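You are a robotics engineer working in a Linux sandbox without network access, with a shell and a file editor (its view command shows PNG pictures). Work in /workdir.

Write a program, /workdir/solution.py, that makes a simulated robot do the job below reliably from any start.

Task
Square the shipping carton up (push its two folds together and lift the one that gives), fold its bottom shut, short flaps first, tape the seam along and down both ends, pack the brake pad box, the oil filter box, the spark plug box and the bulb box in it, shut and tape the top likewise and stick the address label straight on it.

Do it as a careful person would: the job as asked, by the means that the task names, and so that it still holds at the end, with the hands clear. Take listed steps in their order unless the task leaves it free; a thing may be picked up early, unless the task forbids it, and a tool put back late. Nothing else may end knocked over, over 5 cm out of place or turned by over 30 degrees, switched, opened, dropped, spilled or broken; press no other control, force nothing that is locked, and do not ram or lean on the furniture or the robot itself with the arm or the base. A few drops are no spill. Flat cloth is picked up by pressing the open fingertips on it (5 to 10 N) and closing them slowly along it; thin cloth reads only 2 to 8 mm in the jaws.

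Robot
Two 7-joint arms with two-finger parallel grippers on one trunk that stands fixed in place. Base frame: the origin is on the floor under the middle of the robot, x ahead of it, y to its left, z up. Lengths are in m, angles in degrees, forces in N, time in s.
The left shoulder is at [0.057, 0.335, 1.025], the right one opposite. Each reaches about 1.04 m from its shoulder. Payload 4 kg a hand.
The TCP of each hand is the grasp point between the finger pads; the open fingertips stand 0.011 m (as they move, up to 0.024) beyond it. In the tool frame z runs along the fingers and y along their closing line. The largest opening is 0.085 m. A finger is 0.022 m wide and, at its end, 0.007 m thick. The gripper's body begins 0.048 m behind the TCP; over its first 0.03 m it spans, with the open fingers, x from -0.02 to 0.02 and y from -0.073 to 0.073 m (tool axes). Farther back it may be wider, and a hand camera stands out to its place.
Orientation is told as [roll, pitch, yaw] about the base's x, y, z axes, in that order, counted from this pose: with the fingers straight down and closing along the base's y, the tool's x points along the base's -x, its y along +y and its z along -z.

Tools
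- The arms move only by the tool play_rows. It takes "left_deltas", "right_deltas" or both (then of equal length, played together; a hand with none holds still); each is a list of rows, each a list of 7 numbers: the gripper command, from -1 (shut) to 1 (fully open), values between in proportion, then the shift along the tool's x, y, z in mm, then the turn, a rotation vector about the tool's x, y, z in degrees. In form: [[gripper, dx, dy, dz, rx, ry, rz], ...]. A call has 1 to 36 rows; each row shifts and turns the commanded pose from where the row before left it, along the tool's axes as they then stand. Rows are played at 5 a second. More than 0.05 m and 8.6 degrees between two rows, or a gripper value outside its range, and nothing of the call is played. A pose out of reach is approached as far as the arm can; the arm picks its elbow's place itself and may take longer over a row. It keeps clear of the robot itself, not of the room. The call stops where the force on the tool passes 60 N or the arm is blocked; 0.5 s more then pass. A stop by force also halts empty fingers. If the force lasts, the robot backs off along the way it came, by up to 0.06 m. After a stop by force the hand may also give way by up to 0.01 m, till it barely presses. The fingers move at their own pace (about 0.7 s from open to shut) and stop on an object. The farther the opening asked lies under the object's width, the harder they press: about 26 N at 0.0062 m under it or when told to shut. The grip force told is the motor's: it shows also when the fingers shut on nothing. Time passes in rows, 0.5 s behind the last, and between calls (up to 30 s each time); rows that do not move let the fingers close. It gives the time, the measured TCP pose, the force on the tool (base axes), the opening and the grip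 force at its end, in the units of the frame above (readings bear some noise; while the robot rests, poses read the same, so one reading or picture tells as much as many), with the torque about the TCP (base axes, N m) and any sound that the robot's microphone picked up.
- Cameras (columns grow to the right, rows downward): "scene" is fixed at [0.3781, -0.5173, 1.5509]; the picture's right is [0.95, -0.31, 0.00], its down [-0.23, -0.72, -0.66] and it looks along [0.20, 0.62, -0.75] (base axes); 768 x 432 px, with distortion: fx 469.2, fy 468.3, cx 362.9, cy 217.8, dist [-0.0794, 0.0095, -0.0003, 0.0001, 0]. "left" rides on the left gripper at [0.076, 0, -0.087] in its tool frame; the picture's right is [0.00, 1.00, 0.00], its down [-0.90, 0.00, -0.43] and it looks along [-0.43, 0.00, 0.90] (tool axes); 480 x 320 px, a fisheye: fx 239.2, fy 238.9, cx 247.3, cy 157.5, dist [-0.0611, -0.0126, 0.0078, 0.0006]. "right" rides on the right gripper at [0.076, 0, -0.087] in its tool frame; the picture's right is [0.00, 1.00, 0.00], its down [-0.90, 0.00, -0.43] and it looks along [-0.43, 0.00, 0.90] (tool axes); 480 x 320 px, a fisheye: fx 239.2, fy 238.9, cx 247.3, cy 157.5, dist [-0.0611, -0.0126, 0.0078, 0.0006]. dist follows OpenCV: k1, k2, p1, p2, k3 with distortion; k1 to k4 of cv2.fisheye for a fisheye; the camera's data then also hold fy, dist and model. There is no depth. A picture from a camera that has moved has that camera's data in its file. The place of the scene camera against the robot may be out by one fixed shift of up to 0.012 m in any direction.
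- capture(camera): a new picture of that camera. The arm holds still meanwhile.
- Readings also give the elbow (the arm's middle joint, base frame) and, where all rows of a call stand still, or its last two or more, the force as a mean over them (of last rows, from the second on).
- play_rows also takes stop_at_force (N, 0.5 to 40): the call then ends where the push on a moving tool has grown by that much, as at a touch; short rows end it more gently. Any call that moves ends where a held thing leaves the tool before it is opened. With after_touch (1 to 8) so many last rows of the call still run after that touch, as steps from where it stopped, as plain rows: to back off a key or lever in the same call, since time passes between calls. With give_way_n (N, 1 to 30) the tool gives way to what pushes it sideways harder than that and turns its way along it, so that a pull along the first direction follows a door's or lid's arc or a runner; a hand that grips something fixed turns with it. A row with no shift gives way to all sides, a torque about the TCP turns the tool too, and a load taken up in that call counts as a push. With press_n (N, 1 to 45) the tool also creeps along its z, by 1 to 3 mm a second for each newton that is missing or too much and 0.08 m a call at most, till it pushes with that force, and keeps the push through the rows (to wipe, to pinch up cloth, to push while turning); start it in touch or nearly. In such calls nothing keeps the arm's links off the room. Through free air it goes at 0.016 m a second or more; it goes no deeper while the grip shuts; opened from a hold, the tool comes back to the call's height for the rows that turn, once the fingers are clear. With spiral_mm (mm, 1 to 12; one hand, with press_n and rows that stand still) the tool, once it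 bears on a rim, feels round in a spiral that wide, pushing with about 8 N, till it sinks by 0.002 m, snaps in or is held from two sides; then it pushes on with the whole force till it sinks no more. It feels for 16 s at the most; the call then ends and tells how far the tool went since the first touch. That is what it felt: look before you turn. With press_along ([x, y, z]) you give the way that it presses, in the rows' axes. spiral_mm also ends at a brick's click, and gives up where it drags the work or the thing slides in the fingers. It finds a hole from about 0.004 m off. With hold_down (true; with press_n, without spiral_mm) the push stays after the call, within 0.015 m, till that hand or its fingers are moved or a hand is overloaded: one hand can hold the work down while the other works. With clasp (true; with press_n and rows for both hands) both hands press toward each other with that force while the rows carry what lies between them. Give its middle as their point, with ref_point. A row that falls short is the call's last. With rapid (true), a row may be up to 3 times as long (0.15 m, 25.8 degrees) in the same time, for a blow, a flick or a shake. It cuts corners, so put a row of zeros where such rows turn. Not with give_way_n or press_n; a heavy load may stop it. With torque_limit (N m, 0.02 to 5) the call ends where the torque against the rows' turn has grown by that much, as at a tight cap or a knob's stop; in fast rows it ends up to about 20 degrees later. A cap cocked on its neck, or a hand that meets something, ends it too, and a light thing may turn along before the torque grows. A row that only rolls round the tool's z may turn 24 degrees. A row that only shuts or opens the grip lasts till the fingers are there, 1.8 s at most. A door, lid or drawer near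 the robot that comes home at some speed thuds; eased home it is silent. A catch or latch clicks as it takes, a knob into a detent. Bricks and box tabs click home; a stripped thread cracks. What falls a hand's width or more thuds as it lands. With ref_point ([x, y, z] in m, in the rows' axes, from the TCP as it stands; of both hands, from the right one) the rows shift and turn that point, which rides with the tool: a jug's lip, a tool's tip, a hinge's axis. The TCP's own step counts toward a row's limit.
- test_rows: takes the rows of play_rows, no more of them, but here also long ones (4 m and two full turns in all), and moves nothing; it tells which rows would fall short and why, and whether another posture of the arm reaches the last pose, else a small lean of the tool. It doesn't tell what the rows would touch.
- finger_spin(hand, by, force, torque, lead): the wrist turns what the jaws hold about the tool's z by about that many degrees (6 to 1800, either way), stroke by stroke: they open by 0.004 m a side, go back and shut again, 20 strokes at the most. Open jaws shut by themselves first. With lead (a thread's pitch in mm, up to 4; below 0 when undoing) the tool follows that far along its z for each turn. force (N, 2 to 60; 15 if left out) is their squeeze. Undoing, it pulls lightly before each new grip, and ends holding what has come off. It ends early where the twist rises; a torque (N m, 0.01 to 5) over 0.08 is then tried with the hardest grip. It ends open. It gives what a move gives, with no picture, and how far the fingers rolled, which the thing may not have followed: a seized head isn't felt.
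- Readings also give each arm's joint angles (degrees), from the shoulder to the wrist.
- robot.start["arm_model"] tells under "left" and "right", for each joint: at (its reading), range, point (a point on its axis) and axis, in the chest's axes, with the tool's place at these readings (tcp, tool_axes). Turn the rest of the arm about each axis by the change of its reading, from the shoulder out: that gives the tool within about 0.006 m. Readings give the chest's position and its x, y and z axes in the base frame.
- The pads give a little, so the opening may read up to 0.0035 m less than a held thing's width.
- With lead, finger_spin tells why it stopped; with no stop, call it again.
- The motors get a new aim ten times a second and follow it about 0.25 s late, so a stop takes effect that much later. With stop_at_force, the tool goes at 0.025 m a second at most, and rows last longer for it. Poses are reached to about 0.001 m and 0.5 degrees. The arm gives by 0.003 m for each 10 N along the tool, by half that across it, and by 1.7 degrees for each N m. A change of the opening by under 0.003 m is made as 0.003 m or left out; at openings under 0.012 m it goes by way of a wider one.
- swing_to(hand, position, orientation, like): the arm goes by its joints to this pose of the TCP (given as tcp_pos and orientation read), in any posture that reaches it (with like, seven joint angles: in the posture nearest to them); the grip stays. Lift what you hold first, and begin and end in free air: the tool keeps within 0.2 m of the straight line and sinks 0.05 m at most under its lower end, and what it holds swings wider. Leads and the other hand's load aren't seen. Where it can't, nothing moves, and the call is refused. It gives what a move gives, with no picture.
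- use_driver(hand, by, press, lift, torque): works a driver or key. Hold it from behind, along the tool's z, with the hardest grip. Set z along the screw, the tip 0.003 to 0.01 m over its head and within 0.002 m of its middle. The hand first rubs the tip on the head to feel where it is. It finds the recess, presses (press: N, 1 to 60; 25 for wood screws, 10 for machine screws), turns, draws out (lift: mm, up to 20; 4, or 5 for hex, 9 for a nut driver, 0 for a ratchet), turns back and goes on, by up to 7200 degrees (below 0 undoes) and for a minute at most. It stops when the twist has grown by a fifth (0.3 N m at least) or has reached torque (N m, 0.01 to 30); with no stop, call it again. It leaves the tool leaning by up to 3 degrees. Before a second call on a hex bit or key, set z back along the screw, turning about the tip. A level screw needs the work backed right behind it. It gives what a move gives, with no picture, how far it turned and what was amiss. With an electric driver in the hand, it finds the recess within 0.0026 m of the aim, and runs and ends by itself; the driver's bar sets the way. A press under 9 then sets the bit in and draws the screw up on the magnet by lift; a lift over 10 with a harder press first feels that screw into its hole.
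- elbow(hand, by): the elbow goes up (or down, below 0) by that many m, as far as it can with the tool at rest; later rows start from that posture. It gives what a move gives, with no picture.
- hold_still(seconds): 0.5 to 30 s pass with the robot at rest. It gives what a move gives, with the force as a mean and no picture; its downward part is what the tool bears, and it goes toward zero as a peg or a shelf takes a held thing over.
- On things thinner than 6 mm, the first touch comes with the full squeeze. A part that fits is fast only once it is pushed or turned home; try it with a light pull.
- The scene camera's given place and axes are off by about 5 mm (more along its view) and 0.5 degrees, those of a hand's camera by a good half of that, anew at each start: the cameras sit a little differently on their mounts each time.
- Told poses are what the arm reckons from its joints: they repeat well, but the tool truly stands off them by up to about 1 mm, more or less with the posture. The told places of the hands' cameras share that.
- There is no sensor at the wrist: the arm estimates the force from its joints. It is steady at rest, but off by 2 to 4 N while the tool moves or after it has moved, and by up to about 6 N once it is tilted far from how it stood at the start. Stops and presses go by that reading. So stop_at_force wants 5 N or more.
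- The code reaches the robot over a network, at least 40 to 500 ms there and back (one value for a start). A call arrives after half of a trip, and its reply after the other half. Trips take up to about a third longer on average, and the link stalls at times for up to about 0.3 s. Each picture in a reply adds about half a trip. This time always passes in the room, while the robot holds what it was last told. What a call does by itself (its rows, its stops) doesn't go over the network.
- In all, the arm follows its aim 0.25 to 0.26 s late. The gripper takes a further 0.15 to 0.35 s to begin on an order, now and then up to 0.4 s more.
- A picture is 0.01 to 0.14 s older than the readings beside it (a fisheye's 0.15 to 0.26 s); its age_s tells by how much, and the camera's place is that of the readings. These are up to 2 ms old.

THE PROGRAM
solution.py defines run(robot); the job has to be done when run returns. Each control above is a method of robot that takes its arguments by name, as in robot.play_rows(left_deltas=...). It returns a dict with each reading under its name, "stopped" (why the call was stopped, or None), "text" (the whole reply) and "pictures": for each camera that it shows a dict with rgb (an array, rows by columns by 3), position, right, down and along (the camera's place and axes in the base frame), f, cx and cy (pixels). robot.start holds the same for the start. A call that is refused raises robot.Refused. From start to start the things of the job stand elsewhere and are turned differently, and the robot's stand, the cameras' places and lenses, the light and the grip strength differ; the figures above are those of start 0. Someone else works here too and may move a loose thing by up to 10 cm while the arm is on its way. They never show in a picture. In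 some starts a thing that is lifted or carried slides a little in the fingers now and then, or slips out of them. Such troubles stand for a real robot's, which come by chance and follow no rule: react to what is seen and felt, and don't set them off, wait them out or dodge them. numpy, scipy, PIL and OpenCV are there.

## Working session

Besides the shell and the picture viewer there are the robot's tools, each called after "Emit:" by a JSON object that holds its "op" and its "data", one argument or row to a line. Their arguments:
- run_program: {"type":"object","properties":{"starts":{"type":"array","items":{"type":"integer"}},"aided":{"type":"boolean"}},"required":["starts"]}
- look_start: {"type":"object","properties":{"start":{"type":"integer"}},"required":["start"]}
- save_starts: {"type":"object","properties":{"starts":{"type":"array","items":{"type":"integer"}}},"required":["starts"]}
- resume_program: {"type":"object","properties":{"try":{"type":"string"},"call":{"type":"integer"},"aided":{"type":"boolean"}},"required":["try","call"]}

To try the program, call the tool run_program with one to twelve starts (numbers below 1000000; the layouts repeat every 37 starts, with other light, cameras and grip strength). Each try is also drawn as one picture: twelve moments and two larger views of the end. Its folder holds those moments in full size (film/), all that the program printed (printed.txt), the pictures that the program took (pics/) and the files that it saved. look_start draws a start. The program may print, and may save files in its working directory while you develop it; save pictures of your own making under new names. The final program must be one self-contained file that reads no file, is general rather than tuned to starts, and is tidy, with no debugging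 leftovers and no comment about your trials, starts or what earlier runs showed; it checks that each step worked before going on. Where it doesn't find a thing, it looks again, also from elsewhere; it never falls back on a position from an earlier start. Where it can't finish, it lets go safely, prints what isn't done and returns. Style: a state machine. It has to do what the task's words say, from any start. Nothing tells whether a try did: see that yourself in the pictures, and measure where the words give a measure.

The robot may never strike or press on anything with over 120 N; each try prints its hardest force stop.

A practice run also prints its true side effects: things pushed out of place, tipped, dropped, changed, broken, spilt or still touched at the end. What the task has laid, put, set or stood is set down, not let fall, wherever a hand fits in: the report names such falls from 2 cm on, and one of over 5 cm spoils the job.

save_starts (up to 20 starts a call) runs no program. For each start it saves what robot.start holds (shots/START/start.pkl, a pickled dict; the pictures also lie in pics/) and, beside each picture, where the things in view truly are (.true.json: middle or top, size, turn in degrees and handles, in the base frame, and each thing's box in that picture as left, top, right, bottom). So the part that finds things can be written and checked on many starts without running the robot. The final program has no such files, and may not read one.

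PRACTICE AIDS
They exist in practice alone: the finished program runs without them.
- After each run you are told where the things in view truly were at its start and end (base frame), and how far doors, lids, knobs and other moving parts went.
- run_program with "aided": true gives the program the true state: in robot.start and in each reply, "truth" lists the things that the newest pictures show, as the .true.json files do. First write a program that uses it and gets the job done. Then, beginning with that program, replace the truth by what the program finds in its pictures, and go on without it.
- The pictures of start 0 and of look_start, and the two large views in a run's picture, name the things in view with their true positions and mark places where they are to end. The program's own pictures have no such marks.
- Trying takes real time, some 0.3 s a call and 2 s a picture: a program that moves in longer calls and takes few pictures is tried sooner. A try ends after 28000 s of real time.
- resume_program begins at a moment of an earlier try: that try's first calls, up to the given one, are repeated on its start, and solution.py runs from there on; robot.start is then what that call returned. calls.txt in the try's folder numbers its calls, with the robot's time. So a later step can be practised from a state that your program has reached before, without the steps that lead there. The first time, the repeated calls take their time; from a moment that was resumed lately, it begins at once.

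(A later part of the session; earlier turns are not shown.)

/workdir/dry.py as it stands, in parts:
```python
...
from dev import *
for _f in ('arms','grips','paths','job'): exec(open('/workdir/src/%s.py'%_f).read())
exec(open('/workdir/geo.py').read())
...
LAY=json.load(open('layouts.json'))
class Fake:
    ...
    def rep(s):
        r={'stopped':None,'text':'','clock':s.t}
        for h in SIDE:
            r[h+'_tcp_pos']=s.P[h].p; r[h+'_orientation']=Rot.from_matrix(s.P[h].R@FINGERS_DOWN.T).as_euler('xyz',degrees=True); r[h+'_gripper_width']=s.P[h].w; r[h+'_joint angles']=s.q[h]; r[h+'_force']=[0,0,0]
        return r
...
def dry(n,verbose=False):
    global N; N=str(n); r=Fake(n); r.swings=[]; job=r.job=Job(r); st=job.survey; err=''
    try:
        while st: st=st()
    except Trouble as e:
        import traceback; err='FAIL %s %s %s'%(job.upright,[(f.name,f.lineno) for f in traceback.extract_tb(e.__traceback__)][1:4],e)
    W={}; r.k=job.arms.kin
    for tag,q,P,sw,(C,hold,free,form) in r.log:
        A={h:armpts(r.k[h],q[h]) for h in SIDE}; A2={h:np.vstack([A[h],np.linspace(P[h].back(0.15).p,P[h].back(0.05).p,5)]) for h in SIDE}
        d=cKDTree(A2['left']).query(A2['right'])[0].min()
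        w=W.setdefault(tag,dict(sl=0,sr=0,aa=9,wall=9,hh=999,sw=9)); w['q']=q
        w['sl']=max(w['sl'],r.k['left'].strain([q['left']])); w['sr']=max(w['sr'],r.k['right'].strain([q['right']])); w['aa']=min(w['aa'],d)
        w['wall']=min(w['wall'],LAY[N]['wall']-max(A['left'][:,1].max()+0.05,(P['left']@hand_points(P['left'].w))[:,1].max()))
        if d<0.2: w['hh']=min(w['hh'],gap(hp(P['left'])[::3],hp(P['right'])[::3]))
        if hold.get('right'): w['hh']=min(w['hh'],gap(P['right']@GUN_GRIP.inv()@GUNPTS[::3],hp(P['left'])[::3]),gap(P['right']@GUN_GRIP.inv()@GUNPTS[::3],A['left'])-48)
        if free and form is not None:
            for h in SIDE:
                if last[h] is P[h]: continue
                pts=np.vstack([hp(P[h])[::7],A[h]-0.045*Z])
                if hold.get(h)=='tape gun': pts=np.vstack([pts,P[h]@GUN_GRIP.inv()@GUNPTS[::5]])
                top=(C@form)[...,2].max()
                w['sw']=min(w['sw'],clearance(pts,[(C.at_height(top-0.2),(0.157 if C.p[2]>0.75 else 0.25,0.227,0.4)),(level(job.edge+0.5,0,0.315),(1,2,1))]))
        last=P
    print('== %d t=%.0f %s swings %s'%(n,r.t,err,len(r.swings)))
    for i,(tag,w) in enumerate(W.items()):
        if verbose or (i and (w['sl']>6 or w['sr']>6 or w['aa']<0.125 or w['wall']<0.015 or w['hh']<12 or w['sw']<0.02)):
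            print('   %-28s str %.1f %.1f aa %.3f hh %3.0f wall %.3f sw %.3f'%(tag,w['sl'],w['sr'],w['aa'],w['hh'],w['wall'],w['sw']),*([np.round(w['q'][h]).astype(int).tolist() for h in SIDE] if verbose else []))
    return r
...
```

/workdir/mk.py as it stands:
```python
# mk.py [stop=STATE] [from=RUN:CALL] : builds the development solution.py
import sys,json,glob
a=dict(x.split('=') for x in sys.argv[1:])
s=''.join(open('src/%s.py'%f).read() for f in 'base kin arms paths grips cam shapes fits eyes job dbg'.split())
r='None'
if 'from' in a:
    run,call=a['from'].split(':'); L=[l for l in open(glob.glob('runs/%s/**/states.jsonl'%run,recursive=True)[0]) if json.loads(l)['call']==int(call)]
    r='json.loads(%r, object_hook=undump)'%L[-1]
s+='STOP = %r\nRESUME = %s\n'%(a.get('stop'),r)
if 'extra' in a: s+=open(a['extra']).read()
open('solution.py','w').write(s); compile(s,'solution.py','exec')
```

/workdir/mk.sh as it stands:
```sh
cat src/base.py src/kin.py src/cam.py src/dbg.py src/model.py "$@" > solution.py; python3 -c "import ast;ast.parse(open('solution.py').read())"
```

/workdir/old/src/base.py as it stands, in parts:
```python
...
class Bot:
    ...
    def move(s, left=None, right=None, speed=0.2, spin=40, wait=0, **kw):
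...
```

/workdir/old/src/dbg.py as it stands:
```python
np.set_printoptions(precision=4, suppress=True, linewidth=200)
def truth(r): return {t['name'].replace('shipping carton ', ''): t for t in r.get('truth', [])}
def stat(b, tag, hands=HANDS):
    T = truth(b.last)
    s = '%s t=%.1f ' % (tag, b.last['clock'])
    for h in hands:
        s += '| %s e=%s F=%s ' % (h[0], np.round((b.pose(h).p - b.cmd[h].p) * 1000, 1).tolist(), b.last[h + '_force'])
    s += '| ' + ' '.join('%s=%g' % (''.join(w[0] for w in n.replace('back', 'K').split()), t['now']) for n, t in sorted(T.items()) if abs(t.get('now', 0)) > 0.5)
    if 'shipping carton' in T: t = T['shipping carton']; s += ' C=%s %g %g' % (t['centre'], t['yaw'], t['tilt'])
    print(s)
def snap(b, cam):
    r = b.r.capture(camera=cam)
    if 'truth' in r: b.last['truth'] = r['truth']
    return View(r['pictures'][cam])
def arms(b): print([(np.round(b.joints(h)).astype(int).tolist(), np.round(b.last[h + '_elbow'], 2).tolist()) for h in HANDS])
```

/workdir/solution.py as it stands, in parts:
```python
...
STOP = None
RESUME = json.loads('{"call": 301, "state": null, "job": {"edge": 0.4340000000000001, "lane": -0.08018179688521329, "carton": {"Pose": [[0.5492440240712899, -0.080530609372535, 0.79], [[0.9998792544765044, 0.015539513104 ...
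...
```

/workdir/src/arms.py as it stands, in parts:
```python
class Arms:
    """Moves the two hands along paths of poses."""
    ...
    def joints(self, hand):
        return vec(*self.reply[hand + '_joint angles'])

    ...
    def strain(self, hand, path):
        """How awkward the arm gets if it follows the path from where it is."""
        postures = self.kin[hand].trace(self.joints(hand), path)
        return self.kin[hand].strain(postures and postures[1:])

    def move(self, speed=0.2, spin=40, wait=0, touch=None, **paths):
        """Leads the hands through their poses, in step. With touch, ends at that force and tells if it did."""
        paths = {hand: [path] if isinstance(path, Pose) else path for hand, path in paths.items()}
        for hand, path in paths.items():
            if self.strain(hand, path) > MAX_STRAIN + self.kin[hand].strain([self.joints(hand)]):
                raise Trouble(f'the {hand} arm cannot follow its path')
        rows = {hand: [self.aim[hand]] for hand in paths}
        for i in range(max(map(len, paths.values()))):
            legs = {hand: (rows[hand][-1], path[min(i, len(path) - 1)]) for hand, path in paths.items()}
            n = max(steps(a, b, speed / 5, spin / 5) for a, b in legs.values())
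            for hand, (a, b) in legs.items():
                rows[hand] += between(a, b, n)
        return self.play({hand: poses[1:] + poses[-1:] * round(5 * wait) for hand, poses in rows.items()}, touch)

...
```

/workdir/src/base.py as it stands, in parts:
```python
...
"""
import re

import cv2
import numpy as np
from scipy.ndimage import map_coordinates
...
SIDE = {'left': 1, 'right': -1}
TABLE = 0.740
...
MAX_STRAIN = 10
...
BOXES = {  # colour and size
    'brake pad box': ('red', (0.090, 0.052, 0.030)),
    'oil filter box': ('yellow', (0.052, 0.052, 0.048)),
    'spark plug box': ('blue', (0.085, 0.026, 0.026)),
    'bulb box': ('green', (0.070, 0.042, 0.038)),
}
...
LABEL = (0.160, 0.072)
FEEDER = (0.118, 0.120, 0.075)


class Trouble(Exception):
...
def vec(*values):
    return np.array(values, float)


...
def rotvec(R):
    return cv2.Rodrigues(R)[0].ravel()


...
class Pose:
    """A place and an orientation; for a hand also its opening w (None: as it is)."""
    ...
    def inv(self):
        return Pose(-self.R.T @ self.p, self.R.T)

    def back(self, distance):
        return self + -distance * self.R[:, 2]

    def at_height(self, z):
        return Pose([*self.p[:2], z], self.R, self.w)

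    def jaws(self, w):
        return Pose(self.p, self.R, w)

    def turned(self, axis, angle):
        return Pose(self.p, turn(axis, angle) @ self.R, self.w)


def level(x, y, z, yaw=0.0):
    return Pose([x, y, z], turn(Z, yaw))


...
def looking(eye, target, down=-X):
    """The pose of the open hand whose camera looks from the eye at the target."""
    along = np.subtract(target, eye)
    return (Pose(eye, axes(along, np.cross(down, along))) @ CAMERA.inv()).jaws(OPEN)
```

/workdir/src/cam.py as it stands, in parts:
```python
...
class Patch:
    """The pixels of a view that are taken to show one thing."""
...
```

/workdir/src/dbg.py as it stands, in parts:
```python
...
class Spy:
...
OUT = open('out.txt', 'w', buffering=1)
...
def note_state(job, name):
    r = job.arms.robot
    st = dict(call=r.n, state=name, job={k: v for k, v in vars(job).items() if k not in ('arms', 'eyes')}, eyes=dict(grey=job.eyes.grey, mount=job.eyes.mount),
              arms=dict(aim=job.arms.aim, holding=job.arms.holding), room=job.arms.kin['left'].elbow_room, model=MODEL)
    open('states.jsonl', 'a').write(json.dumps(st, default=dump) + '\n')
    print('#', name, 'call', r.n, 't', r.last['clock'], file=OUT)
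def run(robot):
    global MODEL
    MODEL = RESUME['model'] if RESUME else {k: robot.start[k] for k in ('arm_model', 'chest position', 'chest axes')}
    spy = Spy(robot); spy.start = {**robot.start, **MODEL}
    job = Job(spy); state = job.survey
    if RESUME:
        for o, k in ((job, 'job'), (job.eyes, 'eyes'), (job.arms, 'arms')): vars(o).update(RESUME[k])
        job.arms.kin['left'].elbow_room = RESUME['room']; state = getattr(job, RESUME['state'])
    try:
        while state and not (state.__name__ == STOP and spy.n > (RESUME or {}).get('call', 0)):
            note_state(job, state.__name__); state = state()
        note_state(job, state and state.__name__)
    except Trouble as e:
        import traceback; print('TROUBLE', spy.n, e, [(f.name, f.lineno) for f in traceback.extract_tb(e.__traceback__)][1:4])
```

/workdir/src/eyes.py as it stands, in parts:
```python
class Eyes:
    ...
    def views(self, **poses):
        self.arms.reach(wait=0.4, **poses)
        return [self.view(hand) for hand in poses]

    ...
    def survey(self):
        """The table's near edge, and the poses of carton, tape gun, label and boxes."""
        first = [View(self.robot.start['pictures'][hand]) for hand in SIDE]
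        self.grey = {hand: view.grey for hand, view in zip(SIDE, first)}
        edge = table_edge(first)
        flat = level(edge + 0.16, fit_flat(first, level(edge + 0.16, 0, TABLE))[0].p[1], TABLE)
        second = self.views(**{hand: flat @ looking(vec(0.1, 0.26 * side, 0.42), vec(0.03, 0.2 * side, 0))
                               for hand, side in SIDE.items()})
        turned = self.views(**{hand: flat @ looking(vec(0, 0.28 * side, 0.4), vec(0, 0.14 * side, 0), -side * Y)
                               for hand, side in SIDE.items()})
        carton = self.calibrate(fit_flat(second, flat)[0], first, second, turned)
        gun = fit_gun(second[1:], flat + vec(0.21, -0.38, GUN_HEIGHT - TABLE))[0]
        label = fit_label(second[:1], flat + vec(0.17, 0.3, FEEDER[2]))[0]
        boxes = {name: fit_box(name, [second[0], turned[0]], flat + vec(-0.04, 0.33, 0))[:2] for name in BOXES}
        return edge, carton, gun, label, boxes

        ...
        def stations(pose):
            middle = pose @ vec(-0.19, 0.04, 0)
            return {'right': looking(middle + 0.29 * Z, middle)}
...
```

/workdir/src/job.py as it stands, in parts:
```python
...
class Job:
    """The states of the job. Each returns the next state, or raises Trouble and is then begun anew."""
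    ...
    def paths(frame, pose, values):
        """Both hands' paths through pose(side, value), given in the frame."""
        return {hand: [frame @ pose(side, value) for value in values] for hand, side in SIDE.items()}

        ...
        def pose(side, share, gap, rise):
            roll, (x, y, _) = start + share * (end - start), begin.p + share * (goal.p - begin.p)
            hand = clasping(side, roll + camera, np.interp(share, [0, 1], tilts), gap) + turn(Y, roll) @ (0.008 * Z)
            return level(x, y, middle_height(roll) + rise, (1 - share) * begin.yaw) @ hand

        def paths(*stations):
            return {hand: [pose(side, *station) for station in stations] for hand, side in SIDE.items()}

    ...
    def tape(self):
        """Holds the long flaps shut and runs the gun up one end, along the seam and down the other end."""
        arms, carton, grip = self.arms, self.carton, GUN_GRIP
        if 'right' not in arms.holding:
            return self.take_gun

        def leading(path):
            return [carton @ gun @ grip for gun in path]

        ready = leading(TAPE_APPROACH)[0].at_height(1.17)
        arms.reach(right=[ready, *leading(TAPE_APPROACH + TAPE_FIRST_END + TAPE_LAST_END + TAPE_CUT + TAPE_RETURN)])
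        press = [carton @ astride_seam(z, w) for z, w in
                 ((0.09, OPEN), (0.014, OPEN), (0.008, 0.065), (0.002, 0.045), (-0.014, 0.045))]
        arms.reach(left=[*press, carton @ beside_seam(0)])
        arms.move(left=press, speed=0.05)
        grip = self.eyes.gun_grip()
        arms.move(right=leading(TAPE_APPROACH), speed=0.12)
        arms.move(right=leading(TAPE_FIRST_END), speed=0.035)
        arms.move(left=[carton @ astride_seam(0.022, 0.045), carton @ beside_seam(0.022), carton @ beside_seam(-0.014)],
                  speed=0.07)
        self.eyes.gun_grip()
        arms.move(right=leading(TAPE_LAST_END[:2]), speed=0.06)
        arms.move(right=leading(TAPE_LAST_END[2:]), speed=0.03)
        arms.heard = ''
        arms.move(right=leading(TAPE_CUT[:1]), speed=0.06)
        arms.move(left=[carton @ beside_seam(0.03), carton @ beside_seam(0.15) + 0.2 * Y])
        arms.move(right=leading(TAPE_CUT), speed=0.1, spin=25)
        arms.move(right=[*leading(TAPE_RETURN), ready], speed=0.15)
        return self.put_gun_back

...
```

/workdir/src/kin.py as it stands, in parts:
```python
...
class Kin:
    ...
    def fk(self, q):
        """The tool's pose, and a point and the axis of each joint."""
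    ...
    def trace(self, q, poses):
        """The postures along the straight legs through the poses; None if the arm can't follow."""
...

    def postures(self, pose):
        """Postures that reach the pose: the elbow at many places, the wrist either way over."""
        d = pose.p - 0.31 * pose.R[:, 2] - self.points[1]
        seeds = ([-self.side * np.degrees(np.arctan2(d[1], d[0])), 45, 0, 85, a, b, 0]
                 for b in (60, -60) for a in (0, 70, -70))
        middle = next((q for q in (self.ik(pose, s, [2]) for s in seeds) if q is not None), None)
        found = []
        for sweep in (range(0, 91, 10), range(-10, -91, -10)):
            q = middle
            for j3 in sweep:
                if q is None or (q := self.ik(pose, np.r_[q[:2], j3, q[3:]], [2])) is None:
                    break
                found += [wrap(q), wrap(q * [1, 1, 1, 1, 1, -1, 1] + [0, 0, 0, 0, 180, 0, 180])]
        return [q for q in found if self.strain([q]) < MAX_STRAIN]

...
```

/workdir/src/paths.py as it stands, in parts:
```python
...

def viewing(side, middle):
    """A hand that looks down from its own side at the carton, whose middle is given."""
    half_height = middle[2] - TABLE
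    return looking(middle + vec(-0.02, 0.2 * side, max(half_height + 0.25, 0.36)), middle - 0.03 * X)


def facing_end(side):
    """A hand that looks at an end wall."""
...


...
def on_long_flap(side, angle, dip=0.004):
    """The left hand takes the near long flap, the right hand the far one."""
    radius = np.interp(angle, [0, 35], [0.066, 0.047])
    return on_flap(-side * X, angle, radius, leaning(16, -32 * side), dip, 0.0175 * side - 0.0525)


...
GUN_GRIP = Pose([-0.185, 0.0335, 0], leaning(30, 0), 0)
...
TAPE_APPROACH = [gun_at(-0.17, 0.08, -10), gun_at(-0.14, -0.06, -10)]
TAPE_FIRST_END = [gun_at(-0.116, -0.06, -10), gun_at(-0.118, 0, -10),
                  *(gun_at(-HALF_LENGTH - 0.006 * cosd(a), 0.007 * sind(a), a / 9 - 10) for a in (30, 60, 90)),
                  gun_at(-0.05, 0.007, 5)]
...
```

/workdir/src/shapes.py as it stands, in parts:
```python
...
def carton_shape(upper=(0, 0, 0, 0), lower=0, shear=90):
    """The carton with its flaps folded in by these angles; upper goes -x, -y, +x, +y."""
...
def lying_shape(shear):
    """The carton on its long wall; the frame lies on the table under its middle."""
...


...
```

```bash
cd /workdir && python3 - <<'E'
s=open('src/job.py').read().rstrip('\n')
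s+='''

    # ------------------------------------------------------------ when something went wrong

    def recover(self, state):
        """Takes the hands out of the work and names the state to begin again with."""
        for hand in SIDE:
            with suppress(Trouble):
                away = self.arms.aim[hand].back(0 if hand in self.arms.holding else 0.03)
                height = 1.17 if self.arms.holding.get(hand) == 'tape gun' else 1.05
                self.arms.move(speed=0.1, **{hand: [away, away.at_height(max(height, away.p[2]))]})
        return self.lay_out if state in (self.square, self.stand) else state

    def give_up(self, state):
        print(f'Not done: the job from the step "{state.__name__}" on.')

    def work(self, state):
        visits = Counter()
        while state:
            step = state.__name__, self.upright, len(self.packed)
            visits[step] += 1
            if visits[step] > (8 if state == self.lay_out else 3):
                return self.give_up(state)
            try:
                state = state()
            except Trouble as trouble:
                print(f'{state.__name__}: {trouble}')
                state = self.recover(state)


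def run(robot):
    job = Job(robot)
    job.work(job.survey)
'''
open('src/job.py','w').write(s)
s=open('src/base.py').read()
s=s.replace("import re\n","import re\nfrom collections import Counter\nfrom contextlib import suppress\n")
s=s.replace("FEEDER = (0.118, 0.120, 0.075)\n","FEEDER = (0.118, 0.120, 0.075)\nHANDLE = 0.022\n")
open('src/base.py','w').write(s)
s=open('src/dbg.py').read()
a=s.index("def run(robot):")
s=s[:a]+'''_astray = Patch.astray
def astray(self, faces, play):
    r = _astray(self, faces, play); print('   astray', SPY.n, round(r, 3), file=OUT); return r
Patch.astray = astray
_fgg = fit_gun_grip
def fit_gun_grip(view, hand):
    g, m = _fgg(view, hand); t = SPY.T.get('red tape gun'); out = ''
    if t:
        I = (hand @ g.inv()).inv(); c, h = I @ t['centre'], I @ t['handles'][0]; out = 'roller err x %.0f z %.0f' % (1000 * (c[0] + 0.1395), 1000 * (c[2] + 1.49 * (c[2] - h[2])))
    print('   grip', SPY.n, (1000 * (g.p - GUN_GRIP.p)).round(1), 'droop %.1f' % -np.degrees(rotvec(g.R @ GUN_GRIP.R.T))[1], round(m, 2), out, 'F', SPY.last['right_grasp_force'], file=OUT)
    return g, m
def logged(name):
    f = getattr(Job, name)
    def state(self):
        note_state(self, name)
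        if name == STOP and SPY.n > (RESUME or {}).get('call', 0): return None
        try: return f(self)
        except Trouble as e:
            import traceback; print('TROUBLE', SPY.n, e, [(f.name, f.lineno) for f in traceback.extract_tb(e.__traceback__)][1:4], file=OUT); raise
    state.__name__ = name; setattr(Job, name, state)
for _n in list(vars(Job))[list(vars(Job)).index('survey'):list(vars(Job)).index('recover')]:
    if len(inspect.signature(getattr(Job, _n)).parameters) == 1: logged(_n)
def run(robot):
    global MODEL, SPY
    MODEL = RESUME['model'] if RESUME else {k: robot.start[k] for k in ('arm_model', 'chest position', 'chest axes')}
    spy = SPY = Spy(robot); spy.start = spy.last = {**robot.start, **MODEL}
    job = Job(spy); state = job.survey
    if RESUME:
        if any(np.linalg.norm(job.arms.pose(h).p - RESUME['arms']['aim'][h].p) > 0.006 for h in SIDE): return print('REPLAY DIVERGED')
        for o, k in ((job, 'job'), (job.eyes, 'eyes'), (job.arms, 'arms')): vars(o).update(RESUME[k])
        job.arms.kin['left'].elbow_room = RESUME['room']; state = getattr(job, RESUME['state'])
    job.work(state); note_state(job, 'end')
'''
open('src/dbg.py','w').write(s)
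s=open('dry.py').read()
s=s.replace("('arms','grips','paths','job')","('arms','eyes','job')").replace("r[h+'_force']=[0,0,0]","r[h+'_force']=[0,0,0]; r[h+'_grasp_force']=20")
open('dry.py','w').write(s)
E
cat > dryeyes.py <<'E'
class Dummy:
    def patch(self,*a): return None
gun_patch=box_patch=label_patch=lambda *a: None
def _grasp(self,hand,name,w,width): self.move(**{hand:self.aim[hand].jaws(w)}); self.holding[hand]=name
Arms.grasp=_grasp
_pause=Arms.pause
def pause(self,s): _pause(self,s); e=self.robot.job.eyes; e.shear=90; e.flaps=(50,90,50,90) if s<10 else (0,0,0,0)
Arms.pause=pause
class Eyes(Eyes):
    shear=2; was=False
    def view(self,h): return Dummy()
    def expect(self,*a): pass
    def survey(self):
        L=LAY[N]; C=level(*L['flat']); flat=level(L['edge']+0.16,C.p[1],TABLE)
        self.views(**{hand: flat @ looking(vec(0.1, 0.26 * side, 0.42), vec(0.03, 0.2 * side, 0)) for hand, side in SIDE.items()})
        self.views(**{hand: flat @ looking(vec(0, 0.28 * side, 0.4), vec(0, 0.14 * side, 0), -side * Y) for hand, side in SIDE.items()})
        return L['edge'],C,level(*L['gun']),level(*L['label']),{k:(level(*v),BOXES[k][1]) for k,v in L['boxes'].items()}
    def find(self,what,near,stations,fit):
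        if self.robot.job.upright!=self.was: self.was=True; self.flaps=(0,0,0,0)
        if fit is fit_lying: self.form=lying_shape(self.shear)
        if fit is fit_standing: self.form=carton_shape(self.flaps)
        self.views(**stations(near))
        return near,([self.shear] if fit is fit_lying else self.flaps if fit is fit_standing else BOXES[what][1] if what in BOXES else ())
    def gun_grip(self): self.flaps=(90,)*4; return GUN_GRIP.turned(Y,-float(os.environ.get('DROOP',0)))
    def tape(self,carton): self.views(**{hand: carton @ facing_end(side) for hand, side in SIDE.items()}); return 1
E
(python3 dry.py 5 19 32 > d1.txt 2>&1 &  DROOP=10 python3 dry.py 17 4 33 > d2.txt 2>&1; wait); cat d1.txt d2.txt
```

```text
== 5 t=637  swings 12
   Bfold:156                    str 1.1 0.0 aa 0.115 hh  39 wall 0.112 sw 9.000
   Bfold:158                    str 0.5 0.0 aa 0.117 hh  44 wall 0.112 sw 9.000
   Tfold:156                    str 1.0 0.3 aa 0.115 hh  39 wall 0.112 sw 9.000
   Tfold:158                    str 1.0 0.3 aa 0.117 hh  44 wall 0.112 sw 9.000
   Tcheck_tape:219/look         str 0.7 1.2 aa 0.353 hh 999 wall 0.111 sw 0.000
== 19 t=648  swings 12
   Bstand:137/roll:58           str 0.2 8.9 aa 0.409 hh 999 wall 0.051 sw 9.000
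   Bfold:142/look:36/look       str 0.3 8.9 aa 0.171 hh  76 wall 0.051 sw 0.026
   Bfold:156                    str 1.0 0.0 aa 0.115 hh  39 wall 0.104 sw 9.000
   Bfold:158                    str 0.4 0.0 aa 0.117 hh  44 wall 0.104 sw 9.000
   Tfold:156                    str 1.3 0.3 aa 0.115 hh  39 wall 0.104 sw 9.000
   Tfold:158                    str 1.2 0.3 aa 0.117 hh  44 wall 0.104 sw 9.000
   Tcheck_tape:219/look         str 0.8 1.2 aa 0.353 hh 999 wall 0.103 sw 0.000
== 32 t=9 FAIL False [('survey', 82), ('survey', 16), ('views', 13)] the work is out of the left arm's reach swings 1
== 17 t=177 FAIL False [('tape', 197), ('move', 41)] the right arm cannot follow its path swings 4
   Bfold:156                    str 0.3 0.1 aa 0.115 hh  39 wall 0.220 sw 9.000
   Bfold:158                    str 0.2 0.1 aa 0.117 hh  44 wall 0.220 sw 9.000
== 4 t=190 FAIL False [('tape', 197), ('move', 41)] the right arm cannot follow its path swings 5
   Bfold:156                    str 1.3 0.0 aa 0.115 hh  39 wall 0.120 sw 9.000
   Bfold:158                    str 0.7 0.0 aa 0.117 hh  44 wall 0.120 sw 9.000
== 33 t=189 FAIL False [('tape', 197), ('move', 41)] the right arm cannot follow its path swings 4
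   Bstand:137/roll:58           str 6.8 0.1 aa 0.409 hh 999 wall 0.041 sw 9.000
   Bfold:156                    str 0.6 0.0 aa 0.115 hh  39 wall 0.176 sw 9.000
   Bfold:158                    str 0.3 0.0 aa 0.117 hh  44 wall 0.176 sw 9.000
```

```bash
cd /workdir && python3 - <<'E'
s=open('src/job.py').read()
s=s.replace("""        grip = self.eyes.gun_grip()
        arms.move(right=leading(TAPE_APPROACH), speed=0.12)
        arms.move(right=leading(TAPE_FIRST_END), speed=0.035)
""","""        # A gun that has drooped in the fingers is straightened once its roller bears on the wall.
        seen = self.eyes.gun_grip()
        grip = Pose(np.zeros(3), GUN_GRIP.R @ seen.R.T) @ seen
        arms.move(right=leading(TAPE_APPROACH), speed=0.12)
        arms.move(right=leading(TAPE_FIRST_END[:1]), speed=0.035)
        grip = GUN_GRIP + (seen.p - GUN_GRIP.p)
        arms.move(right=leading(TAPE_FIRST_END[:1]), speed=0.035)
        self.eyes.gun_grip()
        arms.move(right=leading(TAPE_FIRST_END), speed=0.035)
""")
open('src/job.py','w').write(s)
s=open('src/paths.py').read()
s=s.replace("dip, 0.0175 * side - 0.0525)","dip, -0.025 if side > 0 else -0.07)")
s=s.replace('''def viewing(''','''def surveying(side, middle, turned):
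    """A hand high over its half of the table, the camera upright or turned a quarter."""
    eye = vec(middle[0] + 0.1 - turned * (middle[0] - 0.42), middle[1] + 0.27 * side, TABLE + 0.41)
    return looking(eye, middle + (vec(-0.02, 0.14 * side, 0) if turned else vec(0.03, 0.2 * side, 0)),
                   -side * Y if turned else -X)


def viewing(''')
open('src/paths.py','w').write(s)
s=open('src/eyes.py').read()
a=s.index("        second = self.views"); b=s.index("        carton = self.calibrate")
s=s[:a]+'''        second, turned = (self.views(**{hand: surveying(side, flat.p, turn) for hand, side in SIDE.items()})
                          for turn in (False, True))
'''.replace('turn)','quarter)').replace('for turn','for quarter')+s[b:]
open('src/eyes.py','w').write(s)
s=open('dryeyes.py').read()
a=s.index("        self.views(**{hand: flat @"); b=s.index("        return L['edge']")
s=s[:a]+"        for q in (False,True): self.views(**{hand: surveying(side, flat.p, q) for hand, side in SIDE.items()})\n"+s[b:]
open('dryeyes.py','w').write(s)
s=open('src/kin.py').read()
s=s.replace('''    def postures(self''','''    def possible(self, qs):
        return qs is not None and all(self.fk(q)[1][3, 1] < self.elbow_room + 0.07 for q in qs)

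    def postures(self''')
open('src/kin.py','w').write(s)
s=open('src/arms.py').read()
s=s.replace("if self.strain(hand, path) > MAX_STRAIN + self.kin[hand].strain([self.joints(hand)]):","if not self.kin[hand].can_follow(self.joints(hand), path):")
open('src/arms.py','w').write(s)
s=open('src/kin.py').read()
s=s.replace('''    def possible(self, qs):
        return qs is not None and all(self.fk(q)[1][3, 1] < self.elbow_room + 0.07 for q in qs)
''','''    def can_follow(self, q, poses):
        """Whether the poses are in reach without the elbow going to the wall."""
        elbows = [self.fk(posture)[1][3, 1] for posture in self.trace(q, poses) or []]
        return bool(elbows) and max(elbows) < max(self.elbow_room + 0.07, elbows[0] + 0.005)
''')
open('src/kin.py','w').write(s)
s=open('dry.py').read()
s=s.replace("or w['sw']<0.02))","or w['sw']<0.02 and 'check_tape' not in tag))").replace("w['aa']<0.125","w['aa']<0.118")
open('dry.py','w').write(s)
E
(python3 dry.py 5 19 32 > d1.txt 2>&1 &  DROOP=10 python3 dry.py 17 4 33 > d2.txt 2>&1; wait); cat d1.txt d2.txt; python3 mk.py
```

```text
== 5 t=641  swings 12
== 19 t=650  swings 12
== 32 t=403 FAIL True [('take_box', 248), ('come_down', 22), ('reach', 98)] the work is out of the left arm's reach swings 4
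== 17 t=642  swings 10
== 4 t=656  swings 11
== 33 t=674  swings 17
   Bstand:137/roll:58           str 6.8 0.1 aa 0.409 hh 999 wall 0.041 sw 9.000
   Ttake_box:242/look           str 0.2 0.1 aa 0.447 hh 999 wall 0.126 sw 0.016
   Ttake_label:293/look:36/look str 0.5 1.3 aa 0.337 hh 999 wall 0.137 sw 0.000
```

```bash
cd /workdir && ls && wc -l src/* && cat src/job.py
```

```text
crop.py
d1.txt
d2.txt
dev.py
dry.py
dryeyes.py
exp
geo.py
gunlog.py
last.sh
layouts.json
lg.py
mk.py
mk.sh
mont.py
old
pics
runs
shots
solution.py
src
start0
t.py
t2.py
tbox.py
things.py
v
x.py
  127 src/arms.py
  166 src/base.py
  212 src/cam.py
   87 src/dbg.py
   98 src/eyes.py
   83 src/fits.py
   42 src/grips.py
  357 src/job.py
  103 src/kin.py
    1 src/model.py
  145 src/paths.py
   51 src/shapes.py
 1472 total
# ---------------------------------------------------------------- the job

class Job:
    """The states of the job. Each returns the next state, or raises Trouble and is then begun anew."""

    def __init__(self, robot):
        self.arms = Arms(robot)
        self.eyes = Eyes(robot, self.arms)
        self.edge = self.lane = self.carton = self.gun = self.gun_home = self.label = self.held = None
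        self.boxes, self.packed = {}, []
        self.upright = False

    # ------------------------------------------------------------ helpers

    @staticmethod
    def paths(frame, pose, values):
        """Both hands' paths through pose(side, value), given in the frame."""
        return {hand: [frame @ pose(side, value) for value in values] for hand, side in SIDE.items()}

    def come_down(self, height, **paths):
        """Brings the hands to the start of their paths from a safe height."""
        self.arms.reach(**{hand: [path[0].at_height(max(height, path[0].p[2])), *path] for hand, path in paths.items()})
        self.arms.move(speed=0.12, wait=0.2, **{hand: path[0] for hand, path in paths.items()})

    def go_up(self, height, *hands):
        self.arms.move(**{hand: self.arms.aim[hand].at_height(max(height, self.arms.aim[hand].p[2]))
                          for hand in hands or SIDE})

    def blocks(self, but=None):
        """The things on the left of the table, as (pose, size)."""
        return [(self.label + -0.003 * Z, (*LABEL, 0.01)), (self.label.at_height(TABLE + FEEDER[2] / 2), FEEDER),
                *(box for name, box in self.boxes.items() if name != but)]

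    def look(self):
        """Finds the standing carton; returns the angles of its upper flaps."""
        self.carton, flaps = self.eyes.carton(self.carton, fit_standing)
        return flaps

    def roll(self, start, end, camera, tilts, lift):
        """Clasps the end walls and rolls the carton about its length."""
        begin = self.carton.at_height(0)
        goal = level(self.edge + 0.11, self.lane, 0)

        def pose(side, share, gap, rise):
            roll, (x, y, _) = start + share * (end - start), begin.p + share * (goal.p - begin.p)
            hand = clasping(side, roll + camera, np.interp(share, [0, 1], tilts), gap) + turn(Y, roll) @ (0.008 * Z)
            return level(x, y, middle_height(roll) + rise, (1 - share) * begin.yaw) @ hand

        def paths(*stations):
            return {hand: [pose(side, *station) for station in stations] for hand, side in SIDE.items()}

        carried = [(share, -0.006, lift) for share in np.linspace(0, 1, abs(end - start) // 6)]
        self.come_down(1.04, **paths((0, 0.02, 0), *carried))
        self.arms.move(**paths((0, -0.006, 0)), speed=0.03)
        self.arms.move(**paths(*carried), speed=0.1)
        self.arms.move(**paths((1, -0.006, 0), (1, 0.02, 0)), speed=0.04)
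        self.carton = goal.at_height(middle_height(end))
        self.go_up(1.04)

    def place(self, depth, y, yaw):
        """Sees to it that the carton stands so far from the table's edge, lifting it by its end walls."""
        def paths(*stations):
            return {hand: [steering(carton, side, gap) for carton, gap in stations] for hand, side in SIDE.items()}

        for _ in range(4):
            flaps = self.look()
            start, goal = self.carton, level(self.edge + depth, y, self.carton.p[2], yaw)
            if steps(start, goal, 0.012, 3) == 1:
                return flaps
            carried = [(carton + 0.006 * Z, -0.007) for carton in [start, *between(start, goal, 8)]]
            self.come_down(start.p[2] + 0.16, **paths((start, 0.022), *carried))
            self.arms.move(**paths((start, -0.007)), speed=0.03)
            self.arms.move(**paths(*carried, (goal, -0.007)), speed=0.07)
            self.arms.move(**paths((goal, 0.022)), speed=0.04)
            self.carton = goal
            self.go_up(goal.p[2] + 0.16)
        raise Trouble('the carton does not go where it is put')

    # ------------------------------------------------------------ states

    def survey(self):
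        self.edge, self.carton, self.gun, self.label, self.boxes = self.eyes.survey()
        right = (self.gun @ gun_shape())[..., 1].max() + 0.017
        self.lane = (rightmost(self.blocks()) + right) / 2
        self.arms.kin['left'].elbow_room = max(0.33, *(pose.p[1] - 0.02 for pose, _ in self.boxes.values()))
        return self.lay_out

    def lay_out(self):
        """Slides the flat carton to where both folds have room for a hand."""
        flat, (shear,) = self.eyes.carton(self.carton, fit_lying)
        self.carton = flat
        if shear > 15:
            return self.stand
        blocks = self.blocks() + [(self.gun @ part, size) for part, size in GUN_PARTS]
        hands = [on_fold(side, 2, 0.02) for side in SIDE.values()]
        points = np.concatenate([borders(flat_shape()).reshape(-1, 3), *(hand @ hand_points(hand.w) for hand in hands)])
        ideal = vec(self.edge + 0.125, self.lane + 0.015, TABLE)

        def merit(place):
            room = min(clearance(place @ points, blocks), 0.015)
            return room + 3 * min(room - 0.004, 0) - np.linalg.norm(place.p - ideal) / 12 - abs(place.yaw) / 2000

        goal = max((level(*ideal + vec(x, y, 0), yaw) for x in (-0.04, -0.02, 0, 0.02)
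                    for y in np.linspace(-0.04, 0.04, 17) for yaw in (-10, 0, 10)), key=merit)
        if merit(flat) > merit(goal) - 0.005 or steps(flat, goal, 0.004, 2) == 1:
            return self.square
        self.come_down(0.9, **self.paths(flat, on_flat, [0.04]))
        self.eyes.expect('carton', self.eyes.view('left').patch('brown', flat.p, 0.2), flat @ flat_shape())
        self.arms.move(**self.paths(flat, on_flat, [0]), speed=0.05)
        self.arms.move(speed=0.06, spin=15, **{hand: [place @ on_flat(side, 0) for place in between(flat, goal, 3)]
                                               for hand, side in SIDE.items()})
        self.carton = goal
        self.go_up(0.85)
        return self.lay_out

    def square(self):
        """Pushes the folds together, lifts the right one and breaks the creases, so that the carton stays square."""
        arms, flat = self.arms, self.carton
        self.come_down(0.9, **{hand: [flat @ on_fold(side, 2, 0.02) + 0.055 * Z, flat @ on_fold(side, 94)]
                               for hand, side in SIDE.items()})
        view = self.eyes.view('left')
        self.eyes.expect('carton', view.patch('brown', flat.p, 0.2), flat @ flat_shape())
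        arms.move(**self.paths(flat, lambda side, gap: on_fold(side, 2, gap), [0.02, 0]), speed=0.06)
        arms.move(**self.paths(flat, on_fold, np.linspace(5, 94, 29)))
        arms.move(right=[flat @ on_roof(96, 0.011, w) for w in np.linspace(0.03, 0.06, 7)], speed=0.04)
        arms.move(left=[arms.aim['left'] + vec(0, 0.02, 0.02), arms.aim['left'] + vec(0, 0.10, 0.24)])
        arms.move(right=[flat @ on_roof(shear, np.interp(shear, [100, 130], [0.011, 0.004]))
                         for shear in np.linspace(96, 131, 12)])
        arms.pause(10)
        arms.move(right=[flat @ on_roof(shear, 0.004) for shear in np.linspace(131, 90, 12)])
        arms.move(right=[flat @ on_roof(85, -0.008), flat @ on_roof(80, -0.05)], speed=0.04)
        self.carton = flat @ Pose(-0.015 * Y)
        return self.lay_out

    def stand(self):
        """Stands the carton bottom up."""
        self.roll(90, 180, -70, (22, 3), 0.008)
        return self.fold

    def fold(self):
        """Folds the short flaps in, keeps them down with one hand and folds the long flaps over them."""
        near, _, far, _ = self.look()
        if min(near, far) > 35:
            return self.take_gun
        arms, carton = self.arms, self.carton
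        above = carton.p[2] + OPEN_END + 0.05
        if max(near, far) < 25:
            self.come_down(above, **{hand: [carton @ on_short_flap(side, 0, -0.025), carton @ on_short_flap(side, 100)]
                                     for hand, side in SIDE.items()})
            arms.move(**self.paths(carton, on_short_flap, np.linspace(0, 100, 13)))
            arms.move(left=[carton @ on_both_short_flaps(w) for w in np.linspace(0.002, OPEN, 14)])
        for hand, dip in (('right', 0.017), ('left', 0.011)):
            self.go_up(above, hand)
            path = [carton @ on_long_flap(SIDE[hand], angle) for angle in np.linspace(0, 90, 12)]
            self.come_down(above, **{hand: [carton @ on_long_flap(SIDE[hand], 0, -0.02), *path]})
            arms.move(**{hand: [*path, carton @ on_long_flap(SIDE[hand], 90, dip)]})
        arms.pause(6)
        arms.move(**self.paths(carton, on_long_flap, np.linspace(80, 30, 6)))
        self.go_up(above)
        return self.fold

    def take_gun(self):
        """Turns the carton so that the right arm can follow its seam, and picks up the tape gun."""
        arms = self.arms
        self.place(0.145, self.lane, 45)
        self.gun = self.eyes.gun(self.gun)
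        grip = self.gun @ GUN_GRIP
        self.come_down(0.9, right=[(grip + 0.06 * Z).jaws(0.06), grip, grip + 0.28 * Z])
        self.eyes.expect('tape gun', gun_patch(self.eyes.view('right'), self.gun), self.gun @ gun_shape())
        arms.move(right=grip.jaws(0.06), speed=0.06)
        arms.grasp('right', 'tape gun', 0, HANDLE)
        arms.move(right=grip + 0.05 * Z, speed=0.05)
        arms.move(right=grip + 0.28 * Z, speed=0.15)
        return self.tape

    def tape(self):
        """Holds the long flaps shut and runs the gun up one end, along the seam and down the other end."""
        arms, carton, grip = self.arms, self.carton, GUN_GRIP
        if 'right' not in arms.holding:
            return self.take_gun

        def leading(path):
            return [carton @ gun @ grip for gun in path]

        ready = leading(TAPE_APPROACH)[0].at_height(1.17)
        arms.reach(right=[ready, *leading(TAPE_APPROACH + TAPE_FIRST_END + TAPE_LAST_END + TAPE_CUT + TAPE_RETURN)])
        press = [carton @ astride_seam(z, w) for z, w in
                 ((0.09, OPEN), (0.014, OPEN), (0.008, 0.065), (0.002, 0.045), (-0.014, 0.045))]
        arms.reach(left=[*press, carton @ beside_seam(0)])
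        arms.move(left=press, speed=0.05)
        # A gun that has drooped in the fingers is straightened once its roller bears on the wall.
        seen = self.eyes.gun_grip()
        grip = Pose(np.zeros(3), GUN_GRIP.R @ seen.R.T) @ seen
        arms.move(right=leading(TAPE_APPROACH), speed=0.12)
        arms.move(right=leading(TAPE_FIRST_END[:1]), speed=0.035)
        grip = GUN_GRIP + (seen.p - GUN_GRIP.p)
        arms.move(right=leading(TAPE_FIRST_END[:1]), speed=0.035)
        self.eyes.gun_grip()
        arms.move(right=leading(TAPE_FIRST_END), speed=0.035)
        arms.move(left=[carton @ astride_seam(0.022, 0.045), carton @ beside_seam(0.022), carton @ beside_seam(-0.014)],
                  speed=0.07)
        self.eyes.gun_grip()
        arms.move(right=leading(TAPE_LAST_END[:2]), speed=0.06)
        arms.move(right=leading(TAPE_LAST_END[2:]), speed=0.03)
        arms.heard = ''
        arms.move(right=leading(TAPE_CUT[:1]), speed=0.06)
        arms.move(left=[carton @ beside_seam(0.03), carton @ beside_seam(0.15) + 0.2 * Y])
        arms.move(right=leading(TAPE_CUT), speed=0.1, spin=25)
        arms.move(right=[*leading(TAPE_RETURN), ready], speed=0.15)
        return self.put_gun_back

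    def put_gun_back(self):
        arms = self.arms
        if 'right' in arms.holding:
            self.come_down(GUN_HEIGHT + 0.28, right=[self.gun @ GUN_GRIP + 0.07 * Z, self.gun @ GUN_GRIP])
            grip = self.gun @ self.eyes.gun_grip()
            arms.move(right=grip + 0.03 * Z, speed=0.08)
            arms.move(right=grip, speed=0.04)
            arms.release('right', 0.06)
            self.go_up(1.0, 'right')
        return self.check_tape

    def check_tape(self):
        flaps = self.place(0.12, self.lane, 0)
        if min(flaps) < 70 or self.eyes.tape(self.carton) < 0.8:
            return self.take_gun
        return self.take_label if self.upright else self.turn_over

    def turn_over(self):
        self.look()
        self.roll(180, 0, 15, (-25, 24), 0.025)
        self.upright = True
        return self.take_box

    def take_box(self):
        """Picks up the box that is easiest to take."""
        arms = self.arms
        if not self.boxes:
            return self.fold
        self.place(0.1, rightmost(self.boxes.values()) - HALF_LENGTH - 0.055, 0) if not self.packed else self.look()
        arms.reach(right=viewing(-1, self.carton.p) + -0.12 * Y)
        self.boxes = {name: self.eyes.box(name, pose) for name, (pose, _) in self.boxes.items()}
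        walls = self.carton, 2 * vec(HALF_WIDTH, HALF_LENGTH, OPEN_END)
        grips = {name: box_grips(*box, [walls, *self.blocks(but=name)])[0] for name, box in self.boxes.items()}
        name = max(grips, key=lambda name: grips[name][0])
        (pose, size), (_, grip, self.held) = self.boxes[name], grips[name]
        over, place = self.packing_way(name)
        self.come_down(0.95, left=[grip.back(0.08), grip, grip.at_height(over.p[2]), over, place])
        arms.move(left=grip.back(0.05), speed=0.1, wait=0.2)
        self.eyes.expect(name, box_patch(self.eyes.view('left'), BOXES[name][0], pose), pose @ cuboid(size), 0.003)
        if arms.move(left=grip, touch=10):
            raise Trouble(f'something is in the way of the {name}')
        arms.grasp('left', name, self.held.w, size[1])
        arms.move(left=arms.aim['left'].back(0.08), speed=0.1)
        return self.pack_box

    def inside(self, name, x, z, hand):
        """A hand over the carton's floor at the end where this box belongs, leaning away from the near wall."""
        end, room = ENDS[name], 0.012 - 0.15 * hand.w
        tilt = np.degrees((np.clip(x, -room, room) - x) / 0.11)
        return self.carton @ Pose([x, 0.048 * end, z + 2 * BOARD - LID], turn(Y, tilt) @ turn(Z, -90 * end)) @ hand

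    def first_of_pair(self, name):
        return ENDS[name] not in map(ENDS.get, self.packed)

    def packing_way(self, name):
        place = self.inside(name, 0.016 if self.first_of_pair(name) else -0.016, 0.003, self.held)
        return Pose(self.carton @ vec(0, 0.048 * max(ENDS[name], 0), OPEN_END + 0.075), place.R), place

    def pack_box(self):
        """Sets the box in. The first of each pair is swept aside to make room for its mate."""
        arms, name = self.arms, self.arms.holding.get('left')
        if not name:
            return self.take_box
        (over, place), width = self.packing_way(name), self.boxes[name][1][1]
        arms.move(left=[arms.aim['left'].at_height(over.p[2]), over], speed=0.15)
        arms.move(left=place + 0.055 * Z, speed=0.1)
        arms.move(left=place, touch=8)
        arms.release('left', width + 0.008)
        if self.first_of_pair(name):
            fingers = tip_at(0.014 * Z, axes(-Z, X), 0.002)
            start, stop = -width / 2, HALF_WIDTH - BOARD - width - 0.009
            arms.move(left=arms.aim['left'] + 0.055 * Z, speed=0.1)
            arms.move(left=self.inside(name, start, 0.055, fingers), wait=0.6)
            arms.move(left=[self.inside(name, x, 0, fingers) for x in [*np.linspace(start, stop, 8), 0]], speed=0.06)
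        arms.move(left=[arms.aim['left'] + 0.055 * Z, over], speed=0.15)
        self.packed.append(name)
        del self.boxes[name]
        return self.take_box

    def take_label(self):
        arms = self.arms
        self.look()
        self.label = self.eyes.label(self.label)
        end = self.label @ Pose([-LABEL[0] / 2, 0, 0.005])
        lifted = end @ pinching(12, 0) + 0.17 * Z
        self.come_down(0.95, left=[end @ pinching(20, 0.03, -0.02), end @ pinching(20, 0.03), lifted,
                                   *(self.carton @ laying_label(angle) for angle in (70, 4))])
        self.eyes.view('left')
        arms.move(left=end @ pinching(20, 0.03), speed=0.05)
        arms.grasp('left', 'label', 0, 0)
        arms.move(left=lifted, speed=0.08)
        return self.stick_label

    def stick_label(self):
        arms, carton = self.arms, self.carton
        if 'left' not in arms.holding:
            return self.take_label
        arms.reach(right=[carton @ dabbing(-0.15, 0.12), carton @ dabbing(0.07, 0)])
        arms.move(left=carton @ laying_label(45) + 0.06 * Z, speed=0.15, wait=1)
        self.eyes.view('left'), self.eyes.view('right')
        arms.move(left=[carton @ laying_label(angle) for angle in (45, 35, 25, 15, 4)], speed=0.05)
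        arms.move(right=[carton @ dabbing(-0.03, 0.02), carton @ dabbing(-0.03, -0.01)], speed=0.1)
        arms.move(left=carton @ laying_label(6))
        arms.release('left', 0.012)
        arms.move(left=arms.aim['left'] + 0.05 * Y, speed=0.03)
        arms.move(left=arms.aim['left'] + vec(0, 0.03, 0.15))
        arms.move(right=[carton @ dabbing(y, z) for y in (-0.03, 0, 0.03, 0.05, 0.072, -0.05, -0.072)
                         for z in (0.02, -0.008, -0.008, 0.02)], speed=0.08)
        self.go_up(1.0)
        return self.check_label

    def check_label(self):
        self.look()
        return None

    # ------------------------------------------------------------ when something went wrong

    def recover(self, state):
        """Takes the hands out of the work and names the state to begin again with."""
        for hand in SIDE:
            with suppress(Trouble):
                away = self.arms.aim[hand].back(0 if hand in self.arms.holding else 0.03)
                height = 1.17 if self.arms.holding.get(hand) == 'tape gun' else 1.05
                self.arms.move(speed=0.1, **{hand: [away, away.at_height(max(height, away.p[2]))]})
        return self.lay_out if state in (self.square, self.stand) else state

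    def give_up(self, state):
        print(f'Not done: the job from the step "{state.__name__}" on.')

    def work(self, state):
        visits = Counter()
        while state:
            step = state.__name__, self.upright, len(self.packed)
            visits[step] += 1
            if visits[step] > (8 if state == self.lay_out else 3):
                return self.give_up(state)
            try:
                state = state()
            except Trouble as trouble:
                print(f'{state.__name__}: {trouble}')
                state = self.recover(state)


def run(robot):
    job = Job(robot)
    job.work(job.survey)
```

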